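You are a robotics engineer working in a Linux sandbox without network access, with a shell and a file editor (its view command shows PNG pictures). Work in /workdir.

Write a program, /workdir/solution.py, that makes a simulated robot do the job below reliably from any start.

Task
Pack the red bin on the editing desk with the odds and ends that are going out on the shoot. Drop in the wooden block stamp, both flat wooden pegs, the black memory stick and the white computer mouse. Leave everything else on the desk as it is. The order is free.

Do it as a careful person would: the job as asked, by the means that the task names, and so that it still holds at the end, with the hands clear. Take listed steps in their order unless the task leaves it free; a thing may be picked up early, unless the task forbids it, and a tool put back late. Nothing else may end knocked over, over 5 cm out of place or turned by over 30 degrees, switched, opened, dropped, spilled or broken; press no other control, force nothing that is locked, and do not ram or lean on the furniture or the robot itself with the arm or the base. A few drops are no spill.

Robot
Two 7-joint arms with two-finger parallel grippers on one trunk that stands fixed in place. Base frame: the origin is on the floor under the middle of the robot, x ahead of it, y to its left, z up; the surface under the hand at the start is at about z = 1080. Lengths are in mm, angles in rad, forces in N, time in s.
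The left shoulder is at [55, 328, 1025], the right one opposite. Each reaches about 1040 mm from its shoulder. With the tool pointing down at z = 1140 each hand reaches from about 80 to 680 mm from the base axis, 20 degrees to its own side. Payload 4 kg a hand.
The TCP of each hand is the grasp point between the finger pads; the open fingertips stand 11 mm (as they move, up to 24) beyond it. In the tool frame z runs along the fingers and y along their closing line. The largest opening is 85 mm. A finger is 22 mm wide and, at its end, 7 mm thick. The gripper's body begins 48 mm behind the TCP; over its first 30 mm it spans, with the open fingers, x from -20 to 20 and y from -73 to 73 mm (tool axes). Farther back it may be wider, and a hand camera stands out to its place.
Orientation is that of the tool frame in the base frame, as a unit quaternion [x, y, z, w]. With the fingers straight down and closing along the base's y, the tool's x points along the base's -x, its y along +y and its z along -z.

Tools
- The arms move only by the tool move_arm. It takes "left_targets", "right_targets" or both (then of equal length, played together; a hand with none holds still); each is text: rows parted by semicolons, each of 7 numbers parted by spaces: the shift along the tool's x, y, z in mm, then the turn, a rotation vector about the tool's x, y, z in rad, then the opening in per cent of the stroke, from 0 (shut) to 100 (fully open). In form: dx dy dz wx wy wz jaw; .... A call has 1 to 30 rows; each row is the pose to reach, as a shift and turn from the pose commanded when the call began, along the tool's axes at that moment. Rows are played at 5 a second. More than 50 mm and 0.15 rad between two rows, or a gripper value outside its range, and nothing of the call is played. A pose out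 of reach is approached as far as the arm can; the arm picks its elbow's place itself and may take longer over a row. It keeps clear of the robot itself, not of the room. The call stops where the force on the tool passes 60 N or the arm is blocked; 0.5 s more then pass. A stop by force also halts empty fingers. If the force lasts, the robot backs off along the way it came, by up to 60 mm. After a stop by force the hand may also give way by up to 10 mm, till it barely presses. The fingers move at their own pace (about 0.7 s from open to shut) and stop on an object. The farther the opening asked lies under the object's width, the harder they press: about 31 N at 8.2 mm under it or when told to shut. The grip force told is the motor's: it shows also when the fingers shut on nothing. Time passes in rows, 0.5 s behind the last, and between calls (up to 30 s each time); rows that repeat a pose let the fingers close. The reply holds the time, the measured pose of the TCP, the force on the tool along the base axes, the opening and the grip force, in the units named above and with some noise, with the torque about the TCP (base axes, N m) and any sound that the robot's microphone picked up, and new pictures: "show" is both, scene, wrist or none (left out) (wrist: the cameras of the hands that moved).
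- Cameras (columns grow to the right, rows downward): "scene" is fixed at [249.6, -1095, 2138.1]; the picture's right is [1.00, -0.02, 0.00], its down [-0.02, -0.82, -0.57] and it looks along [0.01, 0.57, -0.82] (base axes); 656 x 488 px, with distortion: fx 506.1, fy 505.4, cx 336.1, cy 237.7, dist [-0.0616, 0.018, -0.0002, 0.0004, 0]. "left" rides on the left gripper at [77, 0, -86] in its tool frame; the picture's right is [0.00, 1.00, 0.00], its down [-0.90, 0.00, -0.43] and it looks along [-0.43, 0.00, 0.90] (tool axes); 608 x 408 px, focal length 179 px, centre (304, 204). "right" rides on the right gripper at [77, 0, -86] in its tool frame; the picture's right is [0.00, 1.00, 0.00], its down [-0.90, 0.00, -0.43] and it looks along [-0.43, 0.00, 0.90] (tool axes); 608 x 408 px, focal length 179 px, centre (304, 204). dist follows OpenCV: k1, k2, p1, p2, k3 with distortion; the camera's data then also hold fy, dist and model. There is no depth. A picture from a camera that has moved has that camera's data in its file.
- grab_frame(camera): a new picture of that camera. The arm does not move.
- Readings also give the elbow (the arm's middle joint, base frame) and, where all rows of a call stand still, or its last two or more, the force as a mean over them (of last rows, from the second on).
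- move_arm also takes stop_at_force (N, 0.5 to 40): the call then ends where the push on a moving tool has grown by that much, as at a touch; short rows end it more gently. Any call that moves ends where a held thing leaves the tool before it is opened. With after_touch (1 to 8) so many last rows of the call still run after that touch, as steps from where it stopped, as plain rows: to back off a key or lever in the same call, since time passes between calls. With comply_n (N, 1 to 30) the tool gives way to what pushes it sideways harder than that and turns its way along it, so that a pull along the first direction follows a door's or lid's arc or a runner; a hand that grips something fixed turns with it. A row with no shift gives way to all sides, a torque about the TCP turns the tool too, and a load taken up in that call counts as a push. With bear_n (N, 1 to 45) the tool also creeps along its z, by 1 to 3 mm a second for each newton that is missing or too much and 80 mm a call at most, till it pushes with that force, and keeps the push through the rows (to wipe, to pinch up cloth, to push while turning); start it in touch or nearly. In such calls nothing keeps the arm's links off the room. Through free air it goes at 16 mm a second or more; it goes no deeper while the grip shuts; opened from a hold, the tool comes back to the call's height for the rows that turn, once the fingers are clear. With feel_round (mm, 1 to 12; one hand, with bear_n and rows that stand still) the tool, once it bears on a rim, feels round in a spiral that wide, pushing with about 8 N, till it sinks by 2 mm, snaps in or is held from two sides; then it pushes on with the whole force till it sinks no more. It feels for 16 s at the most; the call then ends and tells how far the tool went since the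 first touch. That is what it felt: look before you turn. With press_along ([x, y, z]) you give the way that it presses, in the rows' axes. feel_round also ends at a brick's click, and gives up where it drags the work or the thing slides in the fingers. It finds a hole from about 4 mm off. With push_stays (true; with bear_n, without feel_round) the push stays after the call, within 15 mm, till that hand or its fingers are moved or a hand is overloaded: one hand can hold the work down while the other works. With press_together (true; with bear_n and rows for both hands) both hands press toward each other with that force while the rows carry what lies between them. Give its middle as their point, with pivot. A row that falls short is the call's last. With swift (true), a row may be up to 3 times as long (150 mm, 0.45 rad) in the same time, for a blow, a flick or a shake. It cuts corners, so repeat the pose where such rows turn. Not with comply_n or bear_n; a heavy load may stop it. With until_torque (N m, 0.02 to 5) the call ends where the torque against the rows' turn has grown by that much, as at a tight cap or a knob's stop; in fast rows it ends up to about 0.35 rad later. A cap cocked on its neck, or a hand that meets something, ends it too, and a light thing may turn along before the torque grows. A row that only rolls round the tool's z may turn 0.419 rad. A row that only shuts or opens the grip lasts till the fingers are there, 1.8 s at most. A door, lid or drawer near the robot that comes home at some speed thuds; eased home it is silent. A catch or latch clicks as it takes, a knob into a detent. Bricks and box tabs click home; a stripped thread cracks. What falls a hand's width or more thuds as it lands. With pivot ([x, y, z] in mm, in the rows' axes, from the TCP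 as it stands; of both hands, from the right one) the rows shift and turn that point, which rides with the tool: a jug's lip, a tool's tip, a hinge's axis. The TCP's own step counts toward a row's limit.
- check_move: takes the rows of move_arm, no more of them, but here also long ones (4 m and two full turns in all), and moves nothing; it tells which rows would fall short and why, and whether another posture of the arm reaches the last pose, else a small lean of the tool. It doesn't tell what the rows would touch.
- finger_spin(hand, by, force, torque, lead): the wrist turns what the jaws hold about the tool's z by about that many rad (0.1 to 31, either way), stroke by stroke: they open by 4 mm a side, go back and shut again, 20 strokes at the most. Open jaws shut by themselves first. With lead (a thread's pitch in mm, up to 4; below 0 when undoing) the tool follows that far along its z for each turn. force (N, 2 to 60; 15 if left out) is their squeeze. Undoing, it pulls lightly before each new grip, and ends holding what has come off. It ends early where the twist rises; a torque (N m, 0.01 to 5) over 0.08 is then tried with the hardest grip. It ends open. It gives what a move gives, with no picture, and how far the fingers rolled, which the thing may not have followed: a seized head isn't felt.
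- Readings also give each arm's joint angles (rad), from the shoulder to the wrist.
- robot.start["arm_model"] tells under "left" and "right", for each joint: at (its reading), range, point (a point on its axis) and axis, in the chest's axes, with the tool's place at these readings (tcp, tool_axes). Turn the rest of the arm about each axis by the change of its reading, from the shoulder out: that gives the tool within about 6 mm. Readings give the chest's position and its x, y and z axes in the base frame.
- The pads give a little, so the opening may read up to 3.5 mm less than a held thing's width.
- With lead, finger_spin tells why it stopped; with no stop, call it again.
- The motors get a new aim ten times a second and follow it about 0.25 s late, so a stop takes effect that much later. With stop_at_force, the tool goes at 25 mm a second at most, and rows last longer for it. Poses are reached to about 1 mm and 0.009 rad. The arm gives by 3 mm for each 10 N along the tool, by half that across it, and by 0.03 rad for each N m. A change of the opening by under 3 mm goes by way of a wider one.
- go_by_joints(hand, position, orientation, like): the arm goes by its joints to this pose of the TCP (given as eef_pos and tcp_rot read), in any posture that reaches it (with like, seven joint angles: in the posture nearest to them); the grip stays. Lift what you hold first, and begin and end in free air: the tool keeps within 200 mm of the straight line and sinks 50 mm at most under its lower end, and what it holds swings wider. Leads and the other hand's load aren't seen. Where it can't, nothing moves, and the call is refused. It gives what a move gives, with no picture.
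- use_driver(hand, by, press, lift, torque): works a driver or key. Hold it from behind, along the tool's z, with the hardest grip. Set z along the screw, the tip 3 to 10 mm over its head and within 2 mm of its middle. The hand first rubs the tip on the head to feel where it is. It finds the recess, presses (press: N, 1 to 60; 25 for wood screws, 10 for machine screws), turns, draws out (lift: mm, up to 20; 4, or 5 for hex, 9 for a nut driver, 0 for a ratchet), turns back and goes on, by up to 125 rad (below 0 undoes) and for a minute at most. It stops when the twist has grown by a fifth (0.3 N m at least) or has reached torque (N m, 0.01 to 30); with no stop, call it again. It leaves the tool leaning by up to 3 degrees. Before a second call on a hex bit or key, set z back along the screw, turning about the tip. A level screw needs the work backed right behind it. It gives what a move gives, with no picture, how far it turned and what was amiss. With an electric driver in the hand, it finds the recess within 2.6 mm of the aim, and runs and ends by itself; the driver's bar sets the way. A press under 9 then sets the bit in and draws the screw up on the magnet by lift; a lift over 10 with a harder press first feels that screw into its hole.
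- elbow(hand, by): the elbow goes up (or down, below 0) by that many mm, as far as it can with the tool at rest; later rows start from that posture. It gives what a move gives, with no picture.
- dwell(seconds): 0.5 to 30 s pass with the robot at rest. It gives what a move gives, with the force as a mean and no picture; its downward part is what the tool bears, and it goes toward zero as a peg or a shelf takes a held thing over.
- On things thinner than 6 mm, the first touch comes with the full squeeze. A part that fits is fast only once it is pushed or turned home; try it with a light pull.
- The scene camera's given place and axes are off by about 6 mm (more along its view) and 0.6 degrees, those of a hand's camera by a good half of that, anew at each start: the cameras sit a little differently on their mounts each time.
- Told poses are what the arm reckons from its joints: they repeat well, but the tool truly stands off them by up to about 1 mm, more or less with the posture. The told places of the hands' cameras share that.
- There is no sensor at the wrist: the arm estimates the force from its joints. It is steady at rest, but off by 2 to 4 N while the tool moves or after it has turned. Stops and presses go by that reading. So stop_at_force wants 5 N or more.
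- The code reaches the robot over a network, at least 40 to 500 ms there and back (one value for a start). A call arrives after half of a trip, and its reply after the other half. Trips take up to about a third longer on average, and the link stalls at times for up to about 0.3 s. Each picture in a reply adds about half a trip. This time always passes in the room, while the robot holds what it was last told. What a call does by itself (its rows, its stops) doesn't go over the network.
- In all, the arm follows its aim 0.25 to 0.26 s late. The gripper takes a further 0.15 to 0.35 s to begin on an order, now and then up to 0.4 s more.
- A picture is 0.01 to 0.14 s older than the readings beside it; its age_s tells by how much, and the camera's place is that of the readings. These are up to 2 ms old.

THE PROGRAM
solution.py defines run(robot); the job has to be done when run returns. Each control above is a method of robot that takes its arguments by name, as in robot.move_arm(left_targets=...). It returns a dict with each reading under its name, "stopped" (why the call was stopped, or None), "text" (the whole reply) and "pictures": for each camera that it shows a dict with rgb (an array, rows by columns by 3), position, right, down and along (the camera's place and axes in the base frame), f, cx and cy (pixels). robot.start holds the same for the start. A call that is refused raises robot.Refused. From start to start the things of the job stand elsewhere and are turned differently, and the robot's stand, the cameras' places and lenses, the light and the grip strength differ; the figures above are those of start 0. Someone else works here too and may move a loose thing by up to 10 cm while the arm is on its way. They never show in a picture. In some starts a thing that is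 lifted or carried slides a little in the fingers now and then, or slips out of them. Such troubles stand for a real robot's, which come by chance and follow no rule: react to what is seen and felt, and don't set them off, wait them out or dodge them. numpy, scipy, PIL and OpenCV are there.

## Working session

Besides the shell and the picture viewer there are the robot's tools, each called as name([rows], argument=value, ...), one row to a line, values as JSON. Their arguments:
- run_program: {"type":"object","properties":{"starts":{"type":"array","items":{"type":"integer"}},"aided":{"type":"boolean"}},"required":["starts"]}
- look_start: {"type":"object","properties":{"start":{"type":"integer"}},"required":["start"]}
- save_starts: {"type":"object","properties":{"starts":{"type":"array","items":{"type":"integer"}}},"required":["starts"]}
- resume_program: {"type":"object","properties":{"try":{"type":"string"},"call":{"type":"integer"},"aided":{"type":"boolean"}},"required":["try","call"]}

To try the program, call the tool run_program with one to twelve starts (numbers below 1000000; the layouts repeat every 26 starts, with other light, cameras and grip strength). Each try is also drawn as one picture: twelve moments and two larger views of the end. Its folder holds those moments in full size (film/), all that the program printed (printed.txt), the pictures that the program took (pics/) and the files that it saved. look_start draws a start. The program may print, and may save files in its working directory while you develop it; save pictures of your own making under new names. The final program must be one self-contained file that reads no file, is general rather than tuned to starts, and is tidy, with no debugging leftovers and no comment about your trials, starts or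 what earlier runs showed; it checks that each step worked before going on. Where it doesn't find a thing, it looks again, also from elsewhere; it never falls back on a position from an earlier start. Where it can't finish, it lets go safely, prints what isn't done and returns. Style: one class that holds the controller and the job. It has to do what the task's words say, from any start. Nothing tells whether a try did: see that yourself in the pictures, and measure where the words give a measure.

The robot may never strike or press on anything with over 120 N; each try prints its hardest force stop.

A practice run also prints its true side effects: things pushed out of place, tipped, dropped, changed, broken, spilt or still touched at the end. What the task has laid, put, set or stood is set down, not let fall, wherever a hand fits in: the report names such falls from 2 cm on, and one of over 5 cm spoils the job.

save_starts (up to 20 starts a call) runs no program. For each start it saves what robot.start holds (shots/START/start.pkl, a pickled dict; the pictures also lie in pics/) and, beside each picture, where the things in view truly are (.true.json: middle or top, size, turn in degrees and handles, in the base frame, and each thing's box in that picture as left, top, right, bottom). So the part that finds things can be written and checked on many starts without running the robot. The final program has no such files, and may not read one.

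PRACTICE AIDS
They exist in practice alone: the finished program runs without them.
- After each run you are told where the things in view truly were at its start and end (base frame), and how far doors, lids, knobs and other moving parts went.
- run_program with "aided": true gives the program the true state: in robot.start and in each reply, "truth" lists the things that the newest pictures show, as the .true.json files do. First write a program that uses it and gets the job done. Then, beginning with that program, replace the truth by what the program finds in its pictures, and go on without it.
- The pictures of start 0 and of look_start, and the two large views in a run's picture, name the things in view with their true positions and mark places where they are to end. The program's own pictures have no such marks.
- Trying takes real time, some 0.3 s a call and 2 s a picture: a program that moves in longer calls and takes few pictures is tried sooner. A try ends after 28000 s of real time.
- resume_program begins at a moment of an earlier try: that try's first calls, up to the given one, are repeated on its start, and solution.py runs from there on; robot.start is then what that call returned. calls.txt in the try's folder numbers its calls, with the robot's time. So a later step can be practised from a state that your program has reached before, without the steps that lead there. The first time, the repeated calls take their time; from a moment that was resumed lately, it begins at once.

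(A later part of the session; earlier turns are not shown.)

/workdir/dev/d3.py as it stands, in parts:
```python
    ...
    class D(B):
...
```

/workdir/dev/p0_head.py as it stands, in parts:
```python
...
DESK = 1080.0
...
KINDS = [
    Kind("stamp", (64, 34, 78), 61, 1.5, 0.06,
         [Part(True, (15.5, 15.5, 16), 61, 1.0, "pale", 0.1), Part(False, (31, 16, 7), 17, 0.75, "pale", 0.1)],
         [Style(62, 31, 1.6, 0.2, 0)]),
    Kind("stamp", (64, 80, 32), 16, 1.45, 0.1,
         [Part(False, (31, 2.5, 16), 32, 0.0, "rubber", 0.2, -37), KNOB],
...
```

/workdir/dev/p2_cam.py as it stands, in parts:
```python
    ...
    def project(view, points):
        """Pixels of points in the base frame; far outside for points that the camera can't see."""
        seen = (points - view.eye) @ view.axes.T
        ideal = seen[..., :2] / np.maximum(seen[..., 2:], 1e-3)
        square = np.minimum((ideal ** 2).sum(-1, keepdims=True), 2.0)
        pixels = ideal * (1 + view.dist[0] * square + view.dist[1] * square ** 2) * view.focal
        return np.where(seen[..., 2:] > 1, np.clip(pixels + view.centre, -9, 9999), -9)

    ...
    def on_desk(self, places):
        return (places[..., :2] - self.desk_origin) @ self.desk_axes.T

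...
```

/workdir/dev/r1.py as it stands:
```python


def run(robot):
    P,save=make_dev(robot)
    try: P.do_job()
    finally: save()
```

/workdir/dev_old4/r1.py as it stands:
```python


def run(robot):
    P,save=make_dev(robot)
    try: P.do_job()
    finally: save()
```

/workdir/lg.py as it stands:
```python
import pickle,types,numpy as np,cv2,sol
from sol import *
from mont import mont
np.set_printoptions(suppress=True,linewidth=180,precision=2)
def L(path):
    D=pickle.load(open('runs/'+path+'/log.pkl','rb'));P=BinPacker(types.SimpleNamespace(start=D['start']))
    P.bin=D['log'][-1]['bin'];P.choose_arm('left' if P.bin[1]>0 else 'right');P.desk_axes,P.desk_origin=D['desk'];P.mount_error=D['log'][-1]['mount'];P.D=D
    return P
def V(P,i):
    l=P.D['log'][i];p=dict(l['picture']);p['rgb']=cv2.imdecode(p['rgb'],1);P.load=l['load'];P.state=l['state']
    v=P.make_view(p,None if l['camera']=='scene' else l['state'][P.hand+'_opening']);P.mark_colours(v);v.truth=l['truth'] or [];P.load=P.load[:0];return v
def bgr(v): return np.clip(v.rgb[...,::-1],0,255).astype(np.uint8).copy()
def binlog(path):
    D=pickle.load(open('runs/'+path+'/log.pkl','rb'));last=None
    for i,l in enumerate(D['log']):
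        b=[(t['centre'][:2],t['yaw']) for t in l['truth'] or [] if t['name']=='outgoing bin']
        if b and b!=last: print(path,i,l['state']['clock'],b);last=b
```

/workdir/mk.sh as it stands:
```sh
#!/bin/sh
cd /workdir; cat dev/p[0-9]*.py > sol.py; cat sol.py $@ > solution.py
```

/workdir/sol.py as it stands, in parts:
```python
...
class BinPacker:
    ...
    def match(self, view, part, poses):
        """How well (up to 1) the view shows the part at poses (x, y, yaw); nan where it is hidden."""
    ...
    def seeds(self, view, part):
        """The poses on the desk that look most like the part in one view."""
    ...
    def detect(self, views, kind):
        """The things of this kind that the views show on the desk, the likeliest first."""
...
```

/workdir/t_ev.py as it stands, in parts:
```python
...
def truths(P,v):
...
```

```bash
cd /workdir && export OMP_NUM_THREADS=1 && cat t_ev.py; cat mont.py; cat > t_q.py <<'E'
from t_ev import *
def show(path,kind,deskpos):
    P=L(path);G=P.D['log'];I=[i for i,l in enumerate(G) if l['camera']!='scene'];P.bin=G[10]['bin']
    W=[V(P,i) for i in I[:9]];T={(n,tuple(c)):(n,c,y) for v in W for n,c,y,_ in truths(P,v)}
    n,c,y=min([t for t in T.values() if t[0]==kind],key=lambda t:np.linalg.norm(P.on_desk(t[1])-deskpos))
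    print(path,c,P.on_desk(c))
    ims=[]
    for k,v in enumerate(W):
        sc=[P.match(v,p,np.array([[c[0],c[1],y]]))[0] for p in KINDS[n].parts]
        px=P.project(v,np.array([*c[:2],DESK+KINDS[n].level]))
        print(k,P.on_desk(v.eye).round(),round(v.eye[2]-DESK),px.round(),np.round(sc,2))
        im=bgr(v);im[~v.clear]=im[~v.clear]//2;cv2.circle(im,tuple(int(a) for a in px),25,(0,255,0),1);ims.append(im)
    return ims
a=show('015_start16',0,(-479,78))
cv2.imwrite('v/q.png',np.vstack([np.hstack(a[5:7]),np.hstack(a[7:9])]))
show('018_start30',0,(-422,25))
show('017_start13',2,(-400,0))
E
python t_q.py
```

```text
# single-view detector statistics against logged truth:  t_ev.py kind-indices run-prefixes
from lg import *
import sys,glob,os,multiprocessing as mp
NM={'archive stamp':0,'wooden peg':2,'memory stick':3,'computer mouse':5}
def truths(P,v):
    o=[]
    for t in v.truth:
        c=np.array(t['centre'])
        if t['name'] in NM and not(t['name']=='memory stick' and P.on_desk(c)[1]>415 and P.on_desk(c)[0]>0) and c[2]<1125:
            k=NM[t['name']];yaw=np.radians(t['yaw'])
            if k==0 and c[2]<1110: k=1;d=np.array(t['handles'][0])-c;yaw=np.arctan2(d[1],d[0])-np.pi/2;k=6 if c[2]>1099 else 1
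            if k==3 and 60<t.get('tilt',0)<120: k=4
            o.append((k,c,yaw,t))
    return o
def one(a):
    path,ks=a;P=L(path);rows=[];fp=[]
    for i,l in enumerate(P.D['log'][:int(os.environ.get('N',99))]):
        if l['camera']=='scene' or len(l['load']): continue
        v=V(P,i);T=truths(P,v)
        for ki in ks:
            k=KINDS[ki];F=P.detect([v],k);used=set();pt=k.parts[0]
            for n,c,yaw,t in T:
                if n!=ki or P.bin_outline(c[:2],P.bin)<0: continue
                near=[f for f in F if np.linalg.norm(f.place-c[:2])<14];used|={id(f) for f in near}
                sl=np.linalg.norm(v.eye[:2]-c[:2])/(v.eye[2]-DESK-k.level)
                if np.isfinite(P.match(v,pt,np.array([[*(c[:2]+pt.aside*P.flat_axes(yaw)[1]),yaw]]))[0]) and sl<0.9:
                    f=near[0] if near else None;e=(f.place-c[:2])@P.flat_axes(yaw).T if f else [0,0]
                    rows.append((ki,path,i,round(sl,2),round(v.eye[2]-DESK),f.score if f else 0,*e,np.degrees(P.wrap(2*(f.yaw-yaw))/2) if f else 0))
            for f in F:
                if id(f) not in used and f.score>.5 and not(ki==2 and any('peg' in t['name'] and np.linalg.norm(f.place-t['centre'][:2])<18 for t in v.truth)):
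                    on=[n for n,c,_,_ in T if np.linalg.norm(f.place-c[:2])<75]
                    fp.append((ki,round(float(f.score),2),path[1:3]+path[9:],i,f'on{on[0]}' if on else P.on_desk(f.place).round().astype(int).tolist()))
    return rows,fp
if __name__=='__main__':
    ks=[int(k) for k in sys.argv[1].split(',')];paths=sorted(os.path.basename(os.path.dirname(p)) for g in sys.argv[2:] for p in glob.glob(f'runs/{g}*/log.pkl'))
    R=mp.Pool(2).map(one,[(p,ks) for p in paths],1);rows=[r for a,b in R for r in a];fp=[r for a,b in R for r in b]
    for n in ks:
        r=[x for x in rows if x[0]==n]
        if r:
            s=np.array([x[5:] for x in r]);close=np.array([x[4]<250 for x in r]);ok=s[:,0]>0
            print(n,len(r),'pct 5/20/50',np.percentile(s[:,0],[5,20,50]),'close',np.sort(s[close,0])[:6],'err90',np.percentile(np.abs(s[ok,1:]),90,axis=0),'close max',np.abs(s[ok&close,1:]).max(0,initial=0))
            print('  worst',[(x[1][1:3]+x[1][9:],x[2],x[3].item(),x[4],round(float(x[5]),2)) for x in sorted(r,key=lambda x:x[5])[:5]])
        f=sorted([x for x in fp if x[0]==n],key=lambda x:-x[1])
        for on in(True,False):
            g=[x[1:] for x in f if isinstance(x[4],str)==on]
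            if g: print('  false',len(g),g[:5 if on else 14])
import sys,cv2,numpy as np
def mont(files,cols,out,scale=1.0,labels=None):
    ims=[cv2.imread(f) if isinstance(f,str) else f for f in files]
    h=max(i.shape[0] for i in ims);w=max(i.shape[1] for i in ims)
    rows=(len(ims)+cols-1)//cols
    M=np.zeros((rows*h,cols*w,3),np.uint8)
    for k,i in enumerate(ims):
        i=i.copy()
        if labels: cv2.putText(i,str(labels[k]),(3,16),0,0.55,(0,255,255),1,cv2.LINE_AA)
        M[k//cols*h:k//cols*h+i.shape[0],k%cols*w:k%cols*w+i.shape[1]]=i
    if scale!=1: M=cv2.resize(M,None,fx=scale,fy=scale,interpolation=cv2.INTER_AREA if scale<1 else cv2.INTER_CUBIC)
    cv2.imwrite(out,M)
015_start16 [  76.  723. 1119.] [-479.35   78.06]
0 [-30. 141.] 366 [102. 331.] [nan nan]
1 [395.  69.] 344 [  -9. 1257.] [nan nan]
2 [263. 115.] 336 [ 99. 536.] [nan nan]
3 [227. 249.] 342 [ 11. 684.] [nan nan]
4 [ 20. 209.] 336 [ 83. 396.] [nan nan]
5 [-211.  248.] 336 [138. 290.] [nan nan]
6 [-366.  236.] 336 [202. 258.] [nan nan]
7 [-481.  109.] 336 [291. 202.] [0.15 0.88]
8 [-255.  137.] 335 [154. 205.] [0.13 0.17]
018_start30 [  60.  658. 1119.] [-421.92   24.63]
0 [ -4. 157.] 369 [133. 351.] [nan nan]
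1 [410.  36.] 341 [  -4. 1023.] [nan nan]
2 [261.  73.] 333 [132. 512.] [nan nan]
3 [231. 215.] 336 [ 95. 574.] [nan nan]
4 [ 17. 173.] 332 [114. 385.] [nan nan]
5 [-215.  214.] 332 [166. 293.] [nan nan]
6 [-370.  202.] 332 [225. 273.] [nan nan]
7 [-485.   74.] 332 [307. 237.] [0.45 0.38]
8 [-275.  128.] 331 [193. 224.] [0.34 0.42]
017_start13 [ 222.  495. 1083.] [-212.44   33.21]
0 [  8. 141.] 382 [243. 284.] [nan]
1 [375.  60.] 411 [114. 760.] [nan]
2 [255. 108.] 390 [204. 424.] [nan]
3 [201. 219.] 470 [180. 620.] [nan]
4 [ 25. 211.] 344 [242. 322.] [nan]
5 [-206.  249.] 345 [300. 296.] [nan]
6 [-359.  235.] 345 [337. 307.] [nan]
7 [-473.  108.] 345 [376. 303.] [nan]
8 [-248.  143.] 345 [314. 245.] [0.81]
```

View /workdir/v/q.png

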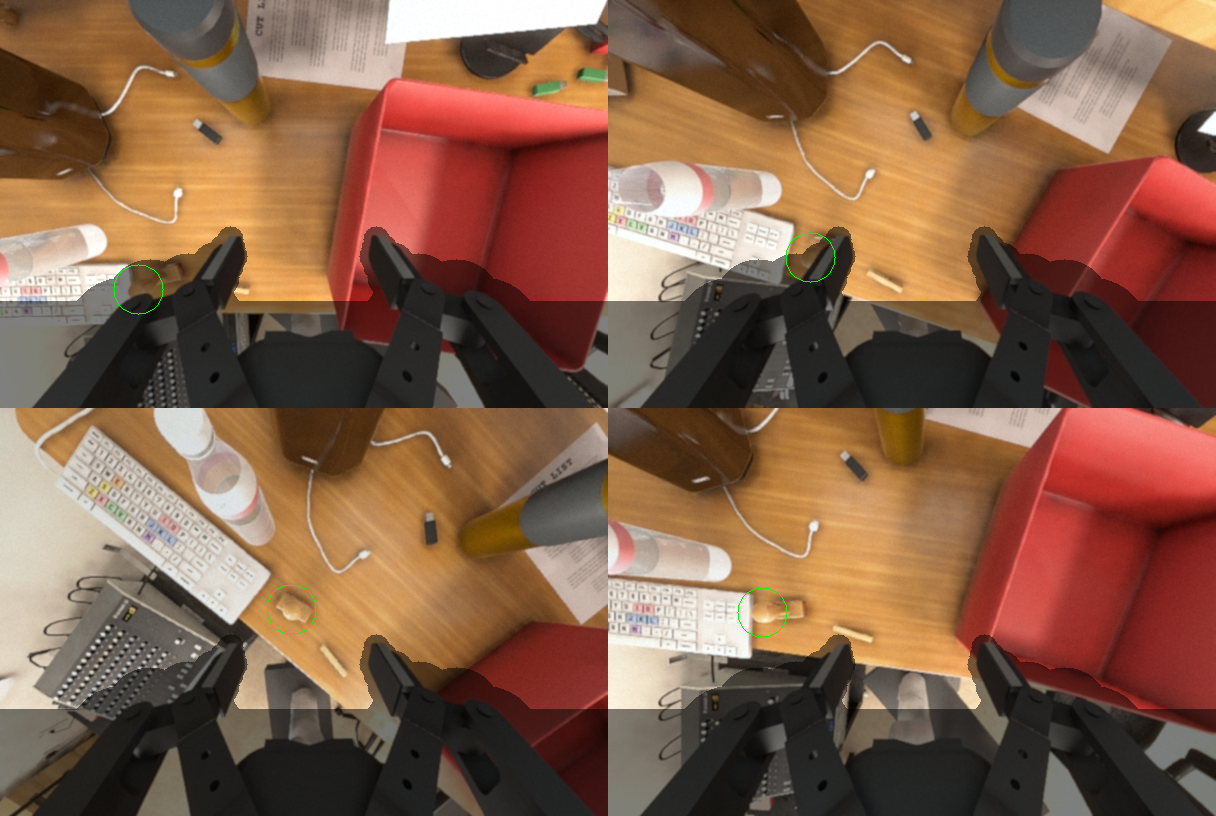

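```bash
cd /workdir && export OMP_NUM_THREADS=1 && cat > t_q2.py <<'E'
from t_ev import *
def show(path,kind,deskpos,ks):
    P=L(path);G=P.D['log'];I=[i for i,l in enumerate(G) if l['camera']!='scene'];P.bin=G[10]['bin']
    W=[V(P,i) for i in I[:9]];T={(n,tuple(c)):(n,c,y) for v in W for n,c,y,_ in truths(P,v)}
    print([(n,c) for n,c,y in T.values() if n==kind])
    n,c,y=min([t for t in T.values() if t[0]==kind],key=lambda t:np.linalg.norm(P.on_desk(t[1])-deskpos))
    ims=[]
    for k in ks:
        v=W[k]
        g=np.mgrid[-12:12.1:1,-12:12.1:1].reshape(2,-1).T
        for p in KINDS[n].parts:
            sc=np.nan_to_num(P.match(v,p,np.column_stack([c[:2]+g,np.full(len(g),y)])))
            print(k,g[sc.argmax()],sc.max().round(2),end=' | ')
        print([ (s[:2]-c[:2]).round() for s in P.seeds(v,KINDS[n].parts[0])],[( (f.place-c[:2]).round(),f.score.round(2)) for f in P.detect([v],KINDS[n])][:3])
        px=P.project(v,np.array([*c[:2],DESK+KINDS[n].level])).astype(int)
        im=bgr(v)[px[1]-35:px[1]+35,px[0]-35:px[0]+35];ims.append(cv2.resize(im,None,fx=4,fy=4,interpolation=cv2.INTER_CUBIC))
    print([l for l in P.D['out'] if 'seen' in l][0][:300])
    return ims
a=show('015_start16',0,(-479,78),[7,8])+show('018_start30',0,(-422,25),[7,8])
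cv2.imwrite('v/q.png',np.hstack(a))
E
python t_q2.py
```

```text
[(0, array([  76.,  723., 1119.]))]
7 [-5. 11.] 0.29 | 7 [1. 1.] 0.91 | [array([154., 239.]), array([228.,  96.]), array([208., 217.]), array([-6., 10.])] [(array([-3., 12.]), np.float64(0.43)), (array([209., 217.]), np.float64(0.13)), (array([156., 238.]), np.float64(0.1))]
8 [ 5. -2.] 0.26 | 8 [ 3. -4.] 0.36 | [array([ 51., -33.]), array([ 30., -14.]), array([  78., -135.]), array([ 194., -264.])] [(array([ 194., -267.]), np.float64(0.4)), (array([ 50., -31.]), np.float64(0.36)), (array([  80., -135.]), np.float64(0.28))]
47 seen stick3@[335. 832.]/94 0.96 peg2@[142. 614.]/123 0.94 mouse5@[709. 143.]/148 0.91 peg2@[591. 237.]/96 0.85 | 
[(0, array([  60.,  658., 1119.]))]
7 [0. 0.] 0.45 | 7 [0. 2.] 0.4 | [array([ 52., -95.]), array([ 9., 27.]), array([-0.,  1.]), array([ 67., -47.])] [(array([-0.,  2.]), np.float64(0.61)), (array([ 52., -96.]), np.float64(0.28)), (array([ 66., -48.]), np.float64(0.19))]
8 [4. 0.] 0.52 | 8 [ 3. -1.] 0.48 | [array([38.,  6.]), array([5., 0.]), array([117., 111.])] [(array([ 4., -0.]), np.float64(0.68)), (array([115., 111.]), np.float64(0.08))]
40 seen mouse5@[709. 145.]/151 0.91 peg2@[271. 713.]/10 0.89 peg2@[647.  25.]/139 0.80 stick3@[141. 596.]/3 0.80 stamp0@[ 61. 657.]/44 0.58 | 
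```

View /workdir/v/q.png

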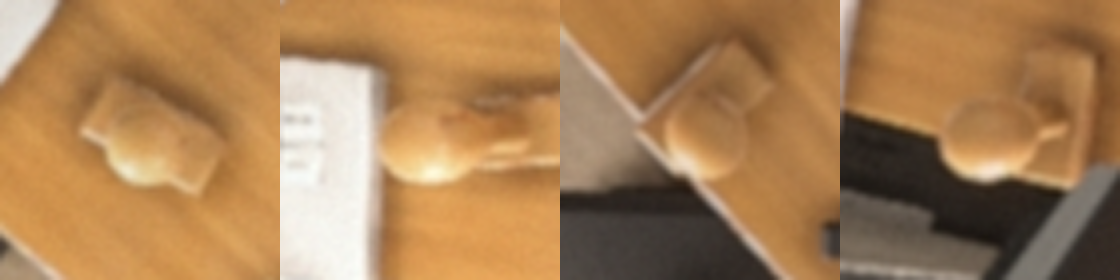

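```bash
cd /workdir && ./mk.sh dev/d3.py dev/r1.py && cat summ.py | head -50
```

```text
import json,sys,pickle,glob
for s in sorted(int(x.split('/')[1]) for x in glob.glob('shots/*/start.pkl')):
    st=pickle.load(open(f'shots/{s}/start.pkl','rb'))
    seen={}
    for c in ['scene','right','left']:
        for t in json.load(open(f'shots/{s}/pics/000_{c}.true.json'))['things']:
            if 'key' in t['name'] or 'knob' in t['name'] or 'jaw' in t['name']: continue
            k=(t['name'],tuple(t['centre']))
            seen.setdefault(k,[t,''])
            if 'box' in t: seen[k][1]+=c[0]
    print('==',s,st['right_eef_pos'],st['left_eef_pos'],st['pictures']['scene']['position'],st['pictures']['scene']['along'],st['pictures']['scene']['f'],st['pictures']['right']['f'])
    for k,(t,c) in sorted(seen.items()):
        print('   ',t['name'],t['centre'],t.get('size'),t.get('yaw'),t.get('tilt'),c)
```

run_program(starts=[1009,1010,1011,1012,1013,1014,1015,1016,1017], aided=true)

```text
start 1009: the program ran to its end; ended at 344 s after 129 calls; force stops 0; side effects: none; picture: runs/021_start1009/film.png
truly, at the start (base frame, mm): archive stamp middle [677.0, -416.0, 1119.0], turned 89.0 degrees; outgoing bin middle [343.0, -610.0, 1150.0], turned 134.0 degrees; wooden peg middle [570.0, -256.0, 1083.0], turned 21.0 degrees; wooden peg middle [83.0, -696.0, 1083.0], turned -118.0 degrees; memory stick middle [880.0, -396.0, 1084.0], turned 46.0 degrees; computer mouse middle [147.0, -778.0, 1096.0], turned -120.0 degrees; mouse mat middle [133.0, -843.0, 1081.0], turned -143.0 degrees; wooden peg jaw middle [87.0, -690.0, 1090.0], turned to -0.0 degrees (shut 0.0, open 10.0); desk top middle [455.0, -804.0, 1057.0], slid to -0.0 (shut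 -140.0, open 60.0); memory stick middle [411.0, -940.0, 1084.0], turned -145.0 degrees; memory stick middle [452.0, -874.0, 1084.0], turned -125.0 degrees; charging lead small plug middle [214.0, -1043.0, 1083.0], turned 159.0 degrees; charging lead wide plug middle [407.0, -984.0, 1084.0], turned 78.0 degrees; charging lead middle [327.0, -1051.0, 1082.0]; mixer channel six pan knob middle [467.0, 452.0, 810.0], turned to -0.0 degrees (shut -135.0, open 135.0); mixer channel eight pan knob middle [506.0, 413.0, 810.0], turned to -0.0 degrees (shut -135.0, open 135.0)
truly, at the end (base frame, mm): archive stamp middle [377.0, -723.0, 1123.0], turned 42.0 degrees; outgoing bin middle [343.0, -610.0, 1150.0], turned 134.0 degrees; wooden peg middle [339.0, -518.0, 1087.0], turned -89.0 degrees; wooden peg middle [414.0, -573.0, 1087.0], turned -99.0 degrees; memory stick middle [442.0, -649.0, 1088.0], turned 31.0 degrees; computer mouse middle [272.0, -599.0, 1097.0], turned -52.0 degrees; wooden peg jaw middle [339.0, -511.0, 1093.0], turned to -0.0 degrees (shut 0.0, open 10.0); wooden peg jaw middle [415.0, -566.0, 1093.0], turned to -0.0 degrees (shut 0.0, open 10.0); mixer channel seven pan knob middle [486.0, 433.0, 810.0], turned to -0.0 degrees (shut -135.0, open 135.0); mixer channel six pan knob middle [467.0, 452.0, 810.0], turned to -0.0 degrees (shut -135.0, open 135.0); mixer channel eight pan knob middle [506.0, 413.0, 810.0], turned to -0.0 degrees (shut -135.0, open 135.0); mixer channel five pan knob middle [448.0, 472.0, 810.0], turned to -0.0 degrees (shut -135.0, open 135.0); mixer channel eight fader middle [448.0, 356.0, 782.0], slid to 30.0 (shut 0.0, open 60.0); mixer channel nine pan knob middle [525.0, 394.0, 810.0], turned to -0.0 degrees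 (shut -135.0, open 135.0); mixer channel seven fader middle [409.0, 355.0, 773.0], slid to -0.0 (shut 0.0, open 60.0); mixer channel seven bass knob middle [510.0, 456.0, 820.0], turned to -0.0 degrees (shut -135.0, open 135.0)
truly, parts that move: wooden peg jaw turns from 0 (shut) to 10 (open) degrees: -0 at the start, -0 to -0 on the way, -0 at the end; desk top slides from -140 (shut) to 60 (open) mm: -0 at the start, -0.3 to -0 on the way, -0.3 at the end; mixer channel six pan knob turns from -135 (shut) to 135 (open) degrees: -0 at the start, -0 to -0 on the way, -0 at the end; mixer channel eight pan knob turns from -135 (shut) to 135 (open) degrees: -0 at the start, -0 to -0 on the way, -0 at the end; mixer channel five pan knob turns from -135 (shut) to 135 (open) degrees: -0 at the start, -0 to -0 on the way, -0 at the end; mixer channel eight fader slides from 0 (shut) to 60 (open) mm: 30 at the start, 30 to 30 on the way, 30 at the end; mixer channel seven fader slides from 0 (shut) to 60 (open) mm: -0 at the start, -0 to -0 on the way, -0 at the end; mixer channel seven bass knob turns from -135 (shut) to 135 (open) degrees: -0 at the start, -0 to -0 on the way, -0 at the end
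All five things are in the bin.
pics 26

start 1010: the program ran to its end; ended at 380 s after 139 calls; force stops 0; side effects: none; picture: runs/021_start1010/film.png
truly, at the start (base frame, mm): archive stamp middle [448.0, -243.0, 1119.0], turned -146.0 degrees; outgoing bin middle [382.0, -495.0, 1150.0], turned -135.0 degrees; wooden peg middle [664.0, -107.0, 1083.0], turned 73.0 degrees; wooden peg middle [267.0, -705.0, 1083.0], turned -113.0 degrees; memory stick middle [529.0, -236.0, 1084.0], turned 146.0 degrees; computer mouse middle [111.0, -743.0, 1096.0], turned -120.0 degrees; wooden peg jaw middle [662.0, -113.0, 1090.0], turned to -0.0 degrees (shut 0.0, open 10.0); earbud middle [772.0, -247.0, 1085.0], turned -67.0 degrees; keyboard right key middle [695.0, 21.0, 1091.0], slid to -0.0 (shut 0.0, open 2.0); keyboard page down key middle [739.0, -23.0, 1091.0], slid to -0.0 (shut 0.0, open 2.0); keyboard page up key middle [753.0, -37.0, 1091.0], slid to -0.0 (shut 0.0, open 2.0); keyboard up key middle [724.0, 21.0, 1091.0], slid to -0.0 (shut 0.0, open 2.0); keyboard down key middle [710.0, 35.0, 1091.0], slid to -0.0 (shut 0.0, open 2.0); keyboard end key middle [753.0, -8.0, 1091.0], slid to -0.0 (shut 0.0, open 2.0); keyboard home key middle [768.0, -23.0, 1091.0], slid to -0.0 (shut 0.0, open 2.0); mixer channel eight pan knob middle [471.0, 449.0, 810.0], turned to -0.0 degrees (shut -135.0, open 135.0)
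truly, at the end (base frame, mm): archive stamp middle [289.0, -481.0, 1123.0], turned -175.0 degrees; outgoing bin middle [382.0, -495.0, 1150.0], turned -135.0 degrees; wooden peg middle [381.0, -528.0, 1087.0], turned -126.0 degrees; wooden peg middle [471.0, -491.0, 1087.0], turned -106.0 degrees; memory stick middle [371.0, -585.0, 1088.0], turned -166.0 degrees; computer mouse middle [382.0, -411.0, 1097.0], turned -97.0 degrees; wooden peg jaw middle [385.0, -522.0, 1093.0], turned to -0.0 degrees (shut 0.0, open 10.0); wooden peg jaw middle [473.0, -484.0, 1093.0], turned to -0.0 degrees (shut 0.0, open 10.0); mixer channel eight pan knob middle [471.0, 449.0, 810.0], turned to -0.0 degrees (shut -135.0, open 135.0); mixer channel nine pan knob middle [490.0, 429.0, 810.0], turned to -0.0 degrees (shut -135.0, open 135.0); mixer channel eight fader middle [413.0, 391.0, 782.0], slid to 30.0 (shut 0.0, open 60.0); mixer channel seven pan knob middle [451.0, 468.0, 810.0], turned to -0.0 degrees (shut -135.0, open 135.0); mixer channel ten pan knob middle [509.0, 410.0, 810.0], turned to -0.0 degrees (shut -135.0, open 135.0); mixer channel ten fader middle [452.0, 352.0, 782.0], slid to 30.0 (shut 0.0, open 60.0); mixer channel six pan knob middle [432.0, 487.0, 810.0], turned to -0.0 degrees (shut -135.0, open 135.0); mixer channel eight bass knob middle [494.0, 472.0, 820.0], turned to -0.0 degrees (shut -135.0, open 135.0)
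truly, parts that move: wooden peg jaw turns from 0 (shut) to 10 (open) degrees: -0 at the start, -0 to -0 on the way, -0 at the end; keyboard right key slides from 0 (shut) to 2 (open) mm: -0 at the start, -0 to -0 on the way, -0 at the end; keyboard page down key slides from 0 (shut) to 2 (open) mm: -0 at the start, -0 to -0 on the way, -0 at the end; keyboard page up key slides from 0 (shut) to 2 (open) mm: -0 at the start, -0 to -0 on the way, -0 at the end; keyboard up key slides from 0 (shut) to 2 (open) mm: -0 at the start, -0 to -0 on the way, -0 at the end; keyboard down key slides from 0 (shut) to 2 (open) mm: -0 at the start, -0 to -0 on the way, -0 at the end; keyboard end key slides from 0 (shut) to 2 (open) mm: -0 at the start, -0 to -0 on the way, -0 at the end; keyboard home key slides from 0 (shut) to 2 (open) mm: -0 at the start, -0 to -0 on the way, -0 at the end
190 STOP stopped in row 9 (right hand): the held thing left the tool; at [ 536. -241. 1105.]
All five things are in the bin.
pics 29

start 1011: the program ran to its end; ended at 393 s after 132 calls; force stops 0; side effects: none; picture: runs/021_start1011/film.png
truly, at the start (base frame, mm): archive stamp middle [586.0, -405.0, 1119.0], turned -44.0 degrees; outgoing bin middle [421.0, -522.0, 1150.0], turned -46.0 degrees; wooden peg middle [682.0, -230.0, 1083.0], turned -89.0 degrees; wooden peg middle [-8.0, -687.0, 1083.0], turned -60.0 degrees; memory stick middle [610.0, -148.0, 1084.0], turned 167.0 degrees; computer mouse middle [111.0, -743.0, 1096.0], turned -120.0 degrees; wooden peg jaw middle [682.0, -223.0, 1090.0], turned to -0.0 degrees (shut 0.0, open 10.0); earbud middle [772.0, -247.0, 1085.0], turned -67.0 degrees; keyboard right key middle [695.0, 21.0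, 1091.0], slid to -0.0 (shut 0.0, open 2.0); keyboard page down key middle [739.0, -23.0, 1091.0], slid to -0.0 (shut 0.0, open 2.0); keyboard page up key middle [753.0, -37.0, 1091.0], slid to -0.0 (shut 0.0, open 2.0); keyboard up key middle [724.0, 21.0, 1091.0], slid to -0.0 (shut 0.0, open 2.0); keyboard down key middle [710.0, 35.0, 1091.0], slid to -0.0 (shut 0.0, open 2.0); keyboard end key middle [753.0, -8.0, 1091.0], slid to -0.0 (shut 0.0, open 2.0); keyboard home key middle [768.0, -23.0, 1091.0], slid to -0.0 (shut 0.0, open 2.0); mixer channel eight pan knob middle [471.0, 449.0, 810.0], turned to -0.0 degrees (shut -135.0, open 135.0)
truly, at the end (base frame, mm): archive stamp middle [444.0, -566.0, 1123.0], turned 174.0 degrees; outgoing bin middle [421.0, -522.0, 1150.0], turned -46.0 degrees; wooden peg middle [519.0, -500.0, 1087.0], turned -103.0 degrees; wooden peg middle [413.0, -617.0, 1087.0], turned 12.0 degrees; memory stick middle [354.0, -548.0, 1088.0], turned 102.0 degrees; computer mouse middle [419.0, -443.0, 1097.0], turned -14.0 degrees; wooden peg jaw middle [407.0, -618.0, 1093.0], turned to -0.0 degrees (shut 0.0, open 10.0); wooden peg jaw middle [521.0, -493.0, 1093.0], turned to -0.0 degrees (shut 0.0, open 10.0); mixer channel eight pan knob middle [471.0, 449.0, 810.0], turned to -0.0 degrees (shut -135.0, open 135.0); mixer channel nine pan knob middle [490.0, 429.0, 810.0], turned to -0.0 degrees (shut -135.0, open 135.0); mixer channel eight fader middle [413.0, 391.0, 782.0], slid to 30.0 (shut 0.0, open 60.0); mixer channel seven pan knob middle [451.0, 468.0, 810.0], turned to -0.0 degrees (shut -135.0, open 135.0); mixer channel ten pan knob middle [509.0, 410.0, 810.0], turned to -0.0 degrees (shut -135.0, open 135.0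); mixer channel ten fader middle [452.0, 352.0, 782.0], slid to 30.0 (shut 0.0, open 60.0); mixer channel six pan knob middle [432.0, 487.0, 810.0], turned to -0.0 degrees (shut -135.0, open 135.0); mixer channel eight bass knob middle [494.0, 472.0, 820.0], turned to -0.0 degrees (shut -135.0, open 135.0)
truly, parts that move: wooden peg jaw turns from 0 (shut) to 10 (open) degrees: -0 at the start, -0 to -0 on the way, -0 at the end; keyboard right key slides from 0 (shut) to 2 (open) mm: -0 at the start, -0 to -0 on the way, -0 at the end; keyboard page down key slides from 0 (shut) to 2 (open) mm: -0 at the start, -0 to -0 on the way, -0 at the end; keyboard page up key slides from 0 (shut) to 2 (open) mm: -0 at the start, -0 to -0 on the way, -0 at the end; keyboard up key slides from 0 (shut) to 2 (open) mm: -0 at the start, -0 to -0 on the way, -0 at the end; keyboard down key slides from 0 (shut) to 2 (open) mm: -0 at the start, -0 to -0 on the way, -0 at the end; keyboard end key slides from 0 (shut) to 2 (open) mm: -0 at the start, -0 to -0 on the way, -0 at the end; keyboard home key slides from 0 (shut) to 2 (open) mm: -0 at the start, -0 to -0 on the way, -0 at the end
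All five things are in the bin.
pics 26

start 1012: the simulator could not run this start; take another

start 1013: the program ran to its end; ended at 429 s after 157 calls; force stops 0; side effects: none; picture: runs/021_start1013/film.png
truly, at the start (base frame, mm): archive stamp middle [345.0, 635.0, 1119.0], turned 171.0 degrees; outgoing bin middle [460.0, 417.0, 1150.0], turned -45.0 degrees; wooden peg middle [85.0, 744.0, 1083.0], turned 173.0 degrees; wooden peg middle [623.0, 267.0, 1083.0], turned -166.0 degrees; memory stick middle [273.0, 604.0, 1084.0], turned 131.0 degrees; computer mouse middle [708.0, 147.0, 1096.0], turned -30.0 degrees; wooden peg jaw middle [630.0, 268.0, 1090.0], turned to -0.0 degrees (shut 0.0, open 10.0); desk top middle [734.0, 455.0, 1057.0], slid to -0.0 (shut -140.0, open 60.0); cue sheet page middle [650.0, 699.0, 1272.0], its own corners [[516.0, 677.0, 1255.0], [642.0, 563.0, 1258.0], [785.0, 722.0, 1275.0], [658.0, 835.0, 1275.0]], 100% lying open; memory stick middle [804.0, 452.0, 1084.0], turned -35.0 degrees; phone stand middle [788.0, 578.0, 1140.0], turned -65.0 degrees; travel mug middle [422.0, 816.0, 1165.0], turned -45.0 degrees; travel mug lid middle [422.0, 816.0, 1262.0], turned -45.0 degrees; cut list page middle [622.0, 815.0, 1080.0], its own corners [[620.0, 639.0, 1080.0], [792.0, 769.0, 1080.0], [624.0, 992.0, 1080.0], [452.0, 862.0, 1080.0]], 100% lying open; standing desk up key middle [834.0, -222.0, 1027.0], slid to -0.0 (shut 0.0, open 2.0); standing desk down key middle [851.0, -240.0, 1027.0], slid to -0.0 (shut 0.0, open 2.0)
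truly, at the end (base frame, mm): archive stamp middle [443.0, 327.0, 1123.0], turned 102.0 degrees; outgoing bin middle [460.0, 417.0, 1150.0], turned -45.0 degrees; wooden peg middle [450.0, 508.0, 1089.0], turned -40.0 degrees; wooden peg middle [433.0, 453.0, 1087.0], turned 177.0 degrees; memory stick middle [374.0, 421.0, 1088.0], turned -4.0 degrees; computer mouse middle [548.0, 416.0, 1097.0], turned 11.0 degrees; wooden peg jaw middle [440.0, 453.0, 1093.0], turned to -0.0 degrees (shut 0.0, open 10.0); wooden peg jaw middle [440.0, 507.0, 1089.0], turned to -0.0 degrees (shut 0.0, open 10.0); standing desk up key middle [834.0, -222.0, 1027.0], slid to -0.0 (shut 0.0, open 2.0); standing desk down key middle [851.0, -240.0, 1027.0], slid to -0.0 (shut 0.0, open 2.0); chair left armrest middle [465.0, -35.0, 889.0], turned to -0.0 degrees (shut -18.0, open 18.0); chair right armrest middle [772.0, -526.0, 889.0], turned to -0.0 degrees (shut -18.0, open 18.0); cue sheet page middle [650.0, 699.0, 1272.0], its own corners [[516.0, 677.0, 1254.0], [642.0, 563.0, 1257.0], [785.0, 722.0, 1275.0], [658.0, 835.0, 1275.0]], 100% lying open; chair seat middle [569.0, -313.0, 707.0], turned to 0.0 degrees (shut 0.0, open 360.0); travel mug lid middle [422.0, 816.0, 1262.0], turned -45.0 degrees
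truly, parts that move: wooden peg jaw turns from 0 (shut) to 10 (open) degrees: -0 at the start, -0 to -0 on the way, -0 at the end; desk top slides from -140 (shut) to 60 (open) mm: -0 at the start, -0.4 to -0 on the way, -0.4 at the end; standing desk up key slides from 0 (shut) to 2 (open) mm: -0 at the start, -0 to -0 on the way, -0 at the end; standing desk down key slides from 0 (shut) to 2 (open) mm: -0 at the start, -0 to -0 on the way, -0 at the end; chair left armrest turns from -18 (shut) to 18 (open) degrees: -0 at the start, -0 to -0 on the way, -0 at the end; chair right armrest turns from -18 (shut) to 18 (open) degrees: -0 at the start, -0 to -0 on the way, -0 at the end; chair seat turns from 0 (shut) to 360 (open) degrees: 0 at the start, 0 to 0 on the way, 0 at the end; workstation tower power key slides from 0 (shut) to 2 (open) mm: -0 at the start, -0 to -0 on the way, -0 at the end
199 STOP stopped in row 10 (left hand): the held thing left the tool; at [  84.  743. 1194.]
294 STOP stopped in row 9 (left hand): the held thing left the tool;  at [ 702.  149. 1105.]
All five things are in the bin.
pics 33

start 1014: the program ran to its end; ended at 393 s after 129 calls; force stops 0; side effects: none; picture: runs/021_start1014/film.png
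truly, at the start (base frame, mm): archive stamp middle [676.0, -122.0, 1119.0], turned -9.0 degrees; outgoing bin middle [447.0, -544.0, 1150.0], turned 56.0 degrees; wooden peg middle [595.0, -158.0, 1083.0], turned 138.0 degrees; memory stick middle [678.0, -437.0, 1084.0], turned 113.0 degrees; computer mouse middle [111.0, -743.0, 1096.0], turned -120.0 degrees; wooden peg jaw middle [600.0, -163.0, 1090.0], turned to -0.0 degrees (shut 0.0, open 10.0); earbud middle [772.0, -247.0, 1085.0], turned -67.0 degrees; keyboard right key middle [695.0, 21.0, 1091.0], slid to -0.0 (shut 0.0, open 2.0); keyboard page down key middle [739.0, -23.0, 1091.0], slid to -0.0 (shut 0.0, open 2.0); keyboard page up key middle [753.0, -37.0, 1091.0], slid to -0.0 (shut 0.0, open 2.0); keyboard up key middle [724.0, 21.0, 1091.0], slid to -0.0 (shut 0.0, open 2.0); keyboard down key middle [710.0, 35.0, 1091.0], slid to -0.0 (shut 0.0, open 2.0); keyboard end key middle [753.0, -8.0, 1091.0], slid to -0.0 (shut 0.0, open 2.0); keyboard home key middle [768.0, -23.0, 1091.0], slid to -0.0 (shut 0.0, open 2.0); mixer channel eight pan knob middle [471.0, 449.0, 810.0], turned to -0.0 degrees (shut -135.0, open 135.0); mixer channel nine pan knob middle [490.0, 429.0, 810.0], turned to -0.0 degrees (shut -135.0, open 135.0)
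truly, at the end (base frame, mm): archive stamp middle [554.0, -521.0, 1123.0], turned -16.0 degrees; outgoing bin middle [447.0, -544.0, 1150.0], turned 56.0 degrees; wooden peg middle [370.0, -592.0, 1087.0], turned 109.0 degrees; wooden peg middle [467.0, -628.0, 1087.0], turned -155.0 degrees; memory stick middle [480.0, -564.0, 1088.0], turned -170.0 degrees; computer mouse middle [427.0, -468.0, 1097.0], turned -58.0 degrees; wooden peg jaw middle [372.0, -599.0, 1093.0], turned to -0.0 degrees (shut 0.0, open 10.0); wooden peg jaw middle [473.0, -625.0, 1093.0], turned to -0.0 degrees (shut 0.0, open 10.0); mixer channel eight pan knob middle [471.0, 449.0, 810.0], turned to -0.0 degrees (shut -135.0, open 135.0); mixer channel nine pan knob middle [490.0, 429.0, 810.0], turned to -0.0 degrees (shut -135.0, open 135.0); mixer channel eight fader middle [413.0, 391.0, 782.0], slid to 30.0 (shut 0.0, open 60.0); mixer channel seven pan knob middle [451.0, 468.0, 810.0], turned to -0.0 degrees (shut -135.0, open 135.0); mixer channel ten pan knob middle [509.0, 410.0, 810.0], turned to -0.0 degrees (shut -135.0, open 135.0); mixer channel ten fader middle [452.0, 352.0, 782.0], slid to 30.0 (shut 0.0, open 60.0); mixer channel six pan knob middle [432.0, 487.0, 810.0], turned to -0.0 degrees (shut -135.0, open 135.0); mixer channel eight bass knob middle [494.0, 472.0, 820.0], turned to -0.0 degrees (shut -135.0, open 135.0)
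truly, parts that move: wooden peg jaw turns from 0 (shut) to 10 (open) degrees: -0 at the start, -0 to -0 on the way, -0 at the end; keyboard right key slides from 0 (shut) to 2 (open) mm: -0 at the start, -0 to -0 on the way, -0 at the end; keyboard page down key slides from 0 (shut) to 2 (open) mm: -0 at the start, -0 to -0 on the way, -0 at the end; keyboard page up key slides from 0 (shut) to 2 (open) mm: -0 at the start, -0 to -0 on the way, -0 at the end; keyboard up key slides from 0 (shut) to 2 (open) mm: -0 at the start, -0 to -0 on the way, -0 at the end; keyboard down key slides from 0 (shut) to 2 (open) mm: -0 at the start, -0 to -0 on the way, -0 at the end; keyboard end key slides from 0 (shut) to 2 (open) mm: -0 at the start, -0 to -0 on the way, -0 at the end; keyboard home key slides from 0 (shut) to 2 (open) mm: -0 at the start, -0 to -0 on the way, -0 at the end
All five things are in the bin.
pics 26

start 1015: the program ran to its end; ended at 346 s after 130 calls; force stops 0; side effects: none; picture: runs/021_start1015/film.png
truly, at the start (base frame, mm): archive stamp middle [660.0, -449.0, 1119.0], turned -104.0 degrees; outgoing bin middle [445.0, -523.0, 1150.0], turned 133.0 degrees; wooden peg middle [496.0, -282.0, 1083.0], turned -67.0 degrees; wooden peg middle [252.0, -655.0, 1083.0], turned -44.0 degrees; memory stick middle [602.0, -235.0, 1084.0], turned -169.0 degrees; computer mouse middle [147.0, -778.0, 1096.0], turned -120.0 degrees; wooden peg jaw middle [493.0, -276.0, 1090.0], turned to -0.0 degrees (shut 0.0, open 10.0); mixer channel ten bass knob middle [568.0, 398.0, 820.0], turned to -0.0 degrees (shut -135.0, open 135.0); mixer channel nine bass knob middle [549.0, 417.0, 820.0], turned to -0.0 degrees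 (shut -135.0, open 135.0); mixer channel ten mid knob middle [591.0, 421.0, 830.0], turned to -0.0 degrees (shut -135.0, open 135.0); mixer channel eleven bass knob middle [587.0, 378.0, 820.0], turned to -0.0 degrees (shut -135.0, open 135.0); mixer channel ten pan knob middle [545.0, 374.0, 810.0], turned to -0.0 degrees (shut -135.0, open 135.0); mixer channel nine mid knob middle [572.0, 440.0, 830.0], turned to -0.0 degrees (shut -135.0, open 135.0); mixer channel nine pan knob middle [525.0, 394.0, 810.0], turned to -0.0 degrees (shut -135.0, open 135.0); keyboard right key middle [730.0, -15.0, 1091.0], slid to -0.0 (shut 0.0, open 2.0); mixer channel eleven mid knob middle [611.0, 401.0, 830.0], turned to -0.0 degrees (shut -135.0, open 135.0)
truly, at the end (base frame, mm): archive stamp middle [436.0, -645.0, 1123.0], turned -111.0 degrees; outgoing bin middle [445.0, -523.0, 1150.0], turned 133.0 degrees; wooden peg middle [535.0, -497.0, 1087.0], turned 62.0 degrees; wooden peg middle [486.0, -572.0, 1087.0], turned -77.0 degrees; memory stick middle [438.0, -434.0, 1088.0], turned 166.0 degrees; computer mouse middle [365.0, -513.0, 1097.0], turned -19.0 degrees; wooden peg jaw middle [485.0, -566.0, 1093.0], turned to -0.0 degrees (shut 0.0, open 10.0); wooden peg jaw middle [532.0, -503.0, 1093.0], turned to -0.0 degrees (shut 0.0, open 10.0); mixer channel ten bass knob middle [568.0, 398.0, 820.0], turned to -0.0 degrees (shut -135.0, open 135.0); mixer channel nine bass knob middle [549.0, 417.0, 820.0], turned to -0.0 degrees (shut -135.0, open 135.0); mixer channel ten mid knob middle [591.0, 421.0, 830.0], turned to -0.0 degrees (shut -135.0, open 135.0); mixer channel eleven bass knob middle [587.0, 378.0, 820.0], turned to -0.0 degrees (shut -135.0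, open 135.0); mixer channel ten pan knob middle [545.0, 374.0, 810.0], turned to -0.0 degrees (shut -135.0, open 135.0); mixer channel nine mid knob middle [572.0, 440.0, 830.0], turned to -0.0 degrees (shut -135.0, open 135.0); mixer channel nine pan knob middle [525.0, 394.0, 810.0], turned to -0.0 degrees (shut -135.0, open 135.0); mixer channel eleven mid knob middle [611.0, 401.0, 830.0], turned to -0.0 degrees (shut -135.0, open 135.0)
truly, parts that move: wooden peg jaw turns from 0 (shut) to 10 (open) degrees: -0 at the start, -0 to -0 on the way, -0 at the end; mixer channel ten bass knob turns from -135 (shut) to 135 (open) degrees: -0 at the start, -0 to -0 on the way, -0 at the end; mixer channel nine bass knob turns from -135 (shut) to 135 (open) degrees: -0 at the start, -0 to -0 on the way, -0 at the end; mixer channel ten mid knob turns from -135 (shut) to 135 (open) degrees: -0 at the start, -0 to -0 on the way, -0 at the end; mixer channel eleven bass knob turns from -135 (shut) to 135 (open) degrees: -0 at the start, -0 to -0 on the way, -0 at the end; mixer channel ten pan knob turns from -135 (shut) to 135 (open) degrees: -0 at the start, -0 to -0 on the way, -0 at the end; mixer channel nine mid knob turns from -135 (shut) to 135 (open) degrees: -0 at the start, -0 to -0 on the way, -0 at the end; mixer channel nine pan knob turns from -135 (shut) to 135 (open) degrees: -0 at the start, -0 to -0 on the way, -0 at the end
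All five things are in the bin.
pics 26

start 1016: the program ran to its end; ended at 373 s after 142 calls; force stops 0; side effects: none; picture: runs/021_start1016/film.png
truly, at the start (base frame, mm): archive stamp middle [218.0, 761.0, 1119.0], turned -94.0 degrees; outgoing bin middle [495.0, 453.0, 1150.0], turned -45.0 degrees; wooden peg middle [549.0, 209.0, 1083.0], turned -5.0 degrees; memory stick middle [339.0, 879.0, 1084.0], turned 150.0 degrees; computer mouse middle [743.0, 182.0, 1096.0], turned -30.0 degrees; wooden peg jaw middle [543.0, 209.0, 1090.0], turned to -0.0 degrees (shut 0.0, open 10.0); chair left armrest middle [501.0, 0.0, 889.0], turned to -0.0 degrees (shut -18.0, open 18.0); wooden peg jaw middle [206.0, 623.0, 1090.0], turned to -0.0 degrees (shut 0.0, open 10.0); standing desk up key middle [869.0, -186.0, 1027.0], slid to -0.0 (shut 0.0, open 2.0); chair right armrest middle [808.0, -491.0, 889.0], turned to -0.0 degrees (shut -18.0, open 18.0); chair seat middle [605.0, -278.0, 707.0], turned to 0.0 degrees (shut 0.0, open 360.0)
truly, at the end (base frame, mm): archive stamp middle [401.0, 449.0, 1123.0], turned -166.0 degrees; outgoing bin middle [495.0, 453.0, 1150.0], turned -45.0 degrees; wooden peg middle [473.0, 397.0, 1089.0], turned 1.0 degrees; wooden peg middle [491.0, 546.0, 1087.0], turned -9.0 degrees; memory stick middle [513.0, 346.0, 1088.0], turned 94.0 degrees; computer mouse middle [589.0, 450.0, 1097.0], turned 5.0 degrees; wooden peg jaw middle [466.0, 404.0, 1089.0], turned to -0.0 degrees (shut 0.0, open 10.0); wooden peg jaw middle [484.0, 547.0, 1093.0], turned to -0.0 degrees (shut 0.0, open 10.0); standing desk up key middle [869.0, -186.0, 1027.0], slid to -0.0 (shut 0.0, open 2.0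); chair left armrest middle [501.0, 0.0, 889.0], turned to -0.0 degrees (shut -18.0, open 18.0); chair right armrest middle [808.0, -491.0, 889.0], turned to -0.0 degrees (shut -18.0, open 18.0); cue sheet page middle [685.0, 734.0, 1272.0], its own corners [[552.0, 713.0, 1254.0], [678.0, 599.0, 1257.0], [820.0, 757.0, 1275.0], [694.0, 871.0, 1275.0]], 100% lying open; travel mug lid middle [457.0, 851.0, 1262.0], turned -45.0 degrees; chair seat middle [605.0, -278.0, 707.0], turned to 0.0 degrees (shut 0.0, open 360.0)
truly, parts that move: wooden peg jaw turns from 0 (shut) to 10 (open) degrees: -0 at the start, -0 to -0 on the way, -0 at the end; chair left armrest turns from -18 (shut) to 18 (open) degrees: -0 at the start, -0 to -0 on the way, -0 at the end; wooden peg jaw turns from 0 (shut) to 10 (open) degrees: -0 at the start, -0 to -0 on the way, -0 at the end; standing desk up key slides from 0 (shut) to 2 (open) mm: -0 at the start, -0 to -0 on the way, -0 at the end; chair right armrest turns from -18 (shut) to 18 (open) degrees: -0 at the start, -0 to -0 on the way, -0 at the end; chair seat turns from 0 (shut) to 360 (open) degrees: 0 at the start, 0 to 0 on the way, 0 at the end; wooden peg jaw turns from 0 (shut) to 10 (open) degrees: -0 at the start, -0 to -0 on the way, -0 at the end; desk top slides from -140 (shut) to 60 (open) mm: -0 at the start, -0.3 to -0 on the way, -0.3 at the end
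132 STOP stopped in row 1 (left hand): the held thing left the tool;  at [ 211.  623. 1194.]
All five things are in the bin.
pics 30

start 1017: the program ran to its end; ended at 387 s after 127 calls; force stops 0; side effects: none; picture: runs/021_start1017/film.png
truly, at the start (base frame, mm): archive stamp middle [274.0, 760.0, 1119.0], turned -101.0 degrees; outgoing bin middle [474.0, 514.0, 1150.0], turned 143.0 degrees; wooden peg middle [110.0, 785.0, 1083.0], turned 149.0 degrees; wooden peg middle [549.0, 141.0, 1083.0], turned -90.0 degrees; memory stick middle [175.0, 730.0, 1084.0], turned 3.0 degrees; computer mouse middle [672.0, 182.0, 1096.0], turned -30.0 degrees; wooden peg jaw middle [116.0, 781.0, 1090.0], turned to -0.0 degrees (shut 0.0, open 10.0); earbud middle [177.0, 843.0, 1085.0], turned 23.0 degrees; keyboard page up key middle [-33.0, 824.0, 1091.0], slid to -0.0 (shut 0.0, open 2.0); keyboard page down key middle [-48.0, 809.0, 1091.0], slid to -0.0 (shut 0.0, open 2.0); keyboard home key middle [-48.0, 839.0, 1091.0], slid to -0.0 (shut 0.0, open 2.0); keyboard right key middle [-91.0, 766.0, 1091.0], slid to -0.0 (shut 0.0, open 2.0); keyboard end key middle [-63.0, 824.0, 1091.0], slid to -0.0 (shut 0.0, open 2.0); travel mug middle [386.0, 851.0, 1165.0], turned -45.0 degrees; keyboard up key middle [-92.0, 795.0, 1091.0], slid to -0.0 (shut 0.0, open 2.0); keyboard down key middle [-106.0, 781.0, 1091.0], slid to -0.0 (shut 0.0, open 2.0)
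truly, at the end (base frame, mm): archive stamp middle [384.0, 495.0, 1123.0], turned -119.0 degrees; outgoing bin middle [474.0, 514.0, 1150.0], turned 143.0 degrees; wooden peg middle [483.0, 423.0, 1087.0], turned 89.0 degrees; memory stick middle [457.0, 593.0, 1088.0], turned -21.0 degrees; computer mouse middle [557.0, 518.0, 1097.0], turned 7.0 degrees; wooden peg jaw middle [459.0, 519.0, 1093.0], turned to -0.0 degrees (shut 0.0, open 10.0); wooden peg jaw middle [483.0, 416.0, 1093.0], turned to -0.0 degrees (shut 0.0, open 10.0); cue sheet page middle [614.0, 734.0, 1272.0], its own corners [[481.0, 712.0, 1255.0], [607.0, 598.0, 1258.0], [749.0, 757.0, 1275.0], [623.0, 871.0, 1275.0]], 100% lying open; standing desk down key middle [816.0, -205.0, 1027.0], slid to -0.0 (shut 0.0, open 2.0); chair right armrest middle [737.0, -491.0, 889.0], turned to -0.0 degrees (shut -18.0, open 18.0); travel mug lid middle [386.0, 851.0, 1262.0], turned -45.0 degrees; desk top middle [698.0, 490.0, 1056.0], slid to -0.3 (shut -140.0, open 60.0); travel mug middle [386.0, 851.0, 1165.0], turned -45.0 degrees; chair left armrest middle [430.0, 0.0, 889.0], turned to -0.0 degrees (shut -18.0, open 18.0); chair seat middle [534.0, -278.0, 707.0], turned to 0.0 degrees (shut 0.0, open 360.0)
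truly, parts that move: wooden peg jaw turns from 0 (shut) to 10 (open) degrees: -0 at the start, -0 to -0 on the way, -0 at the end; keyboard page up key slides from 0 (shut) to 2 (open) mm: -0 at the start, -0 to -0 on the way, -0 at the end; keyboard page down key slides from 0 (shut) to 2 (open) mm: -0 at the start, -0 to -0 on the way, -0 at the end; keyboard home key slides from 0 (shut) to 2 (open) mm: -0 at the start, -0 to -0 on the way, -0 at the end; keyboard right key slides from 0 (shut) to 2 (open) mm: -0 at the start, -0 to -0 on the way, -0 at the end; keyboard end key slides from 0 (shut) to 2 (open) mm: -0 at the start, -0 to -0 on the way, -0 at the end; keyboard up key slides from 0 (shut) to 2 (open) mm: -0 at the start, -0 to -0 on the way, -0 at the end; keyboard down key slides from 0 (shut) to 2 (open) mm: -0 at the start, -0 to -0 on the way, -0 at the end
All five things are in the bin.
pics 26
```

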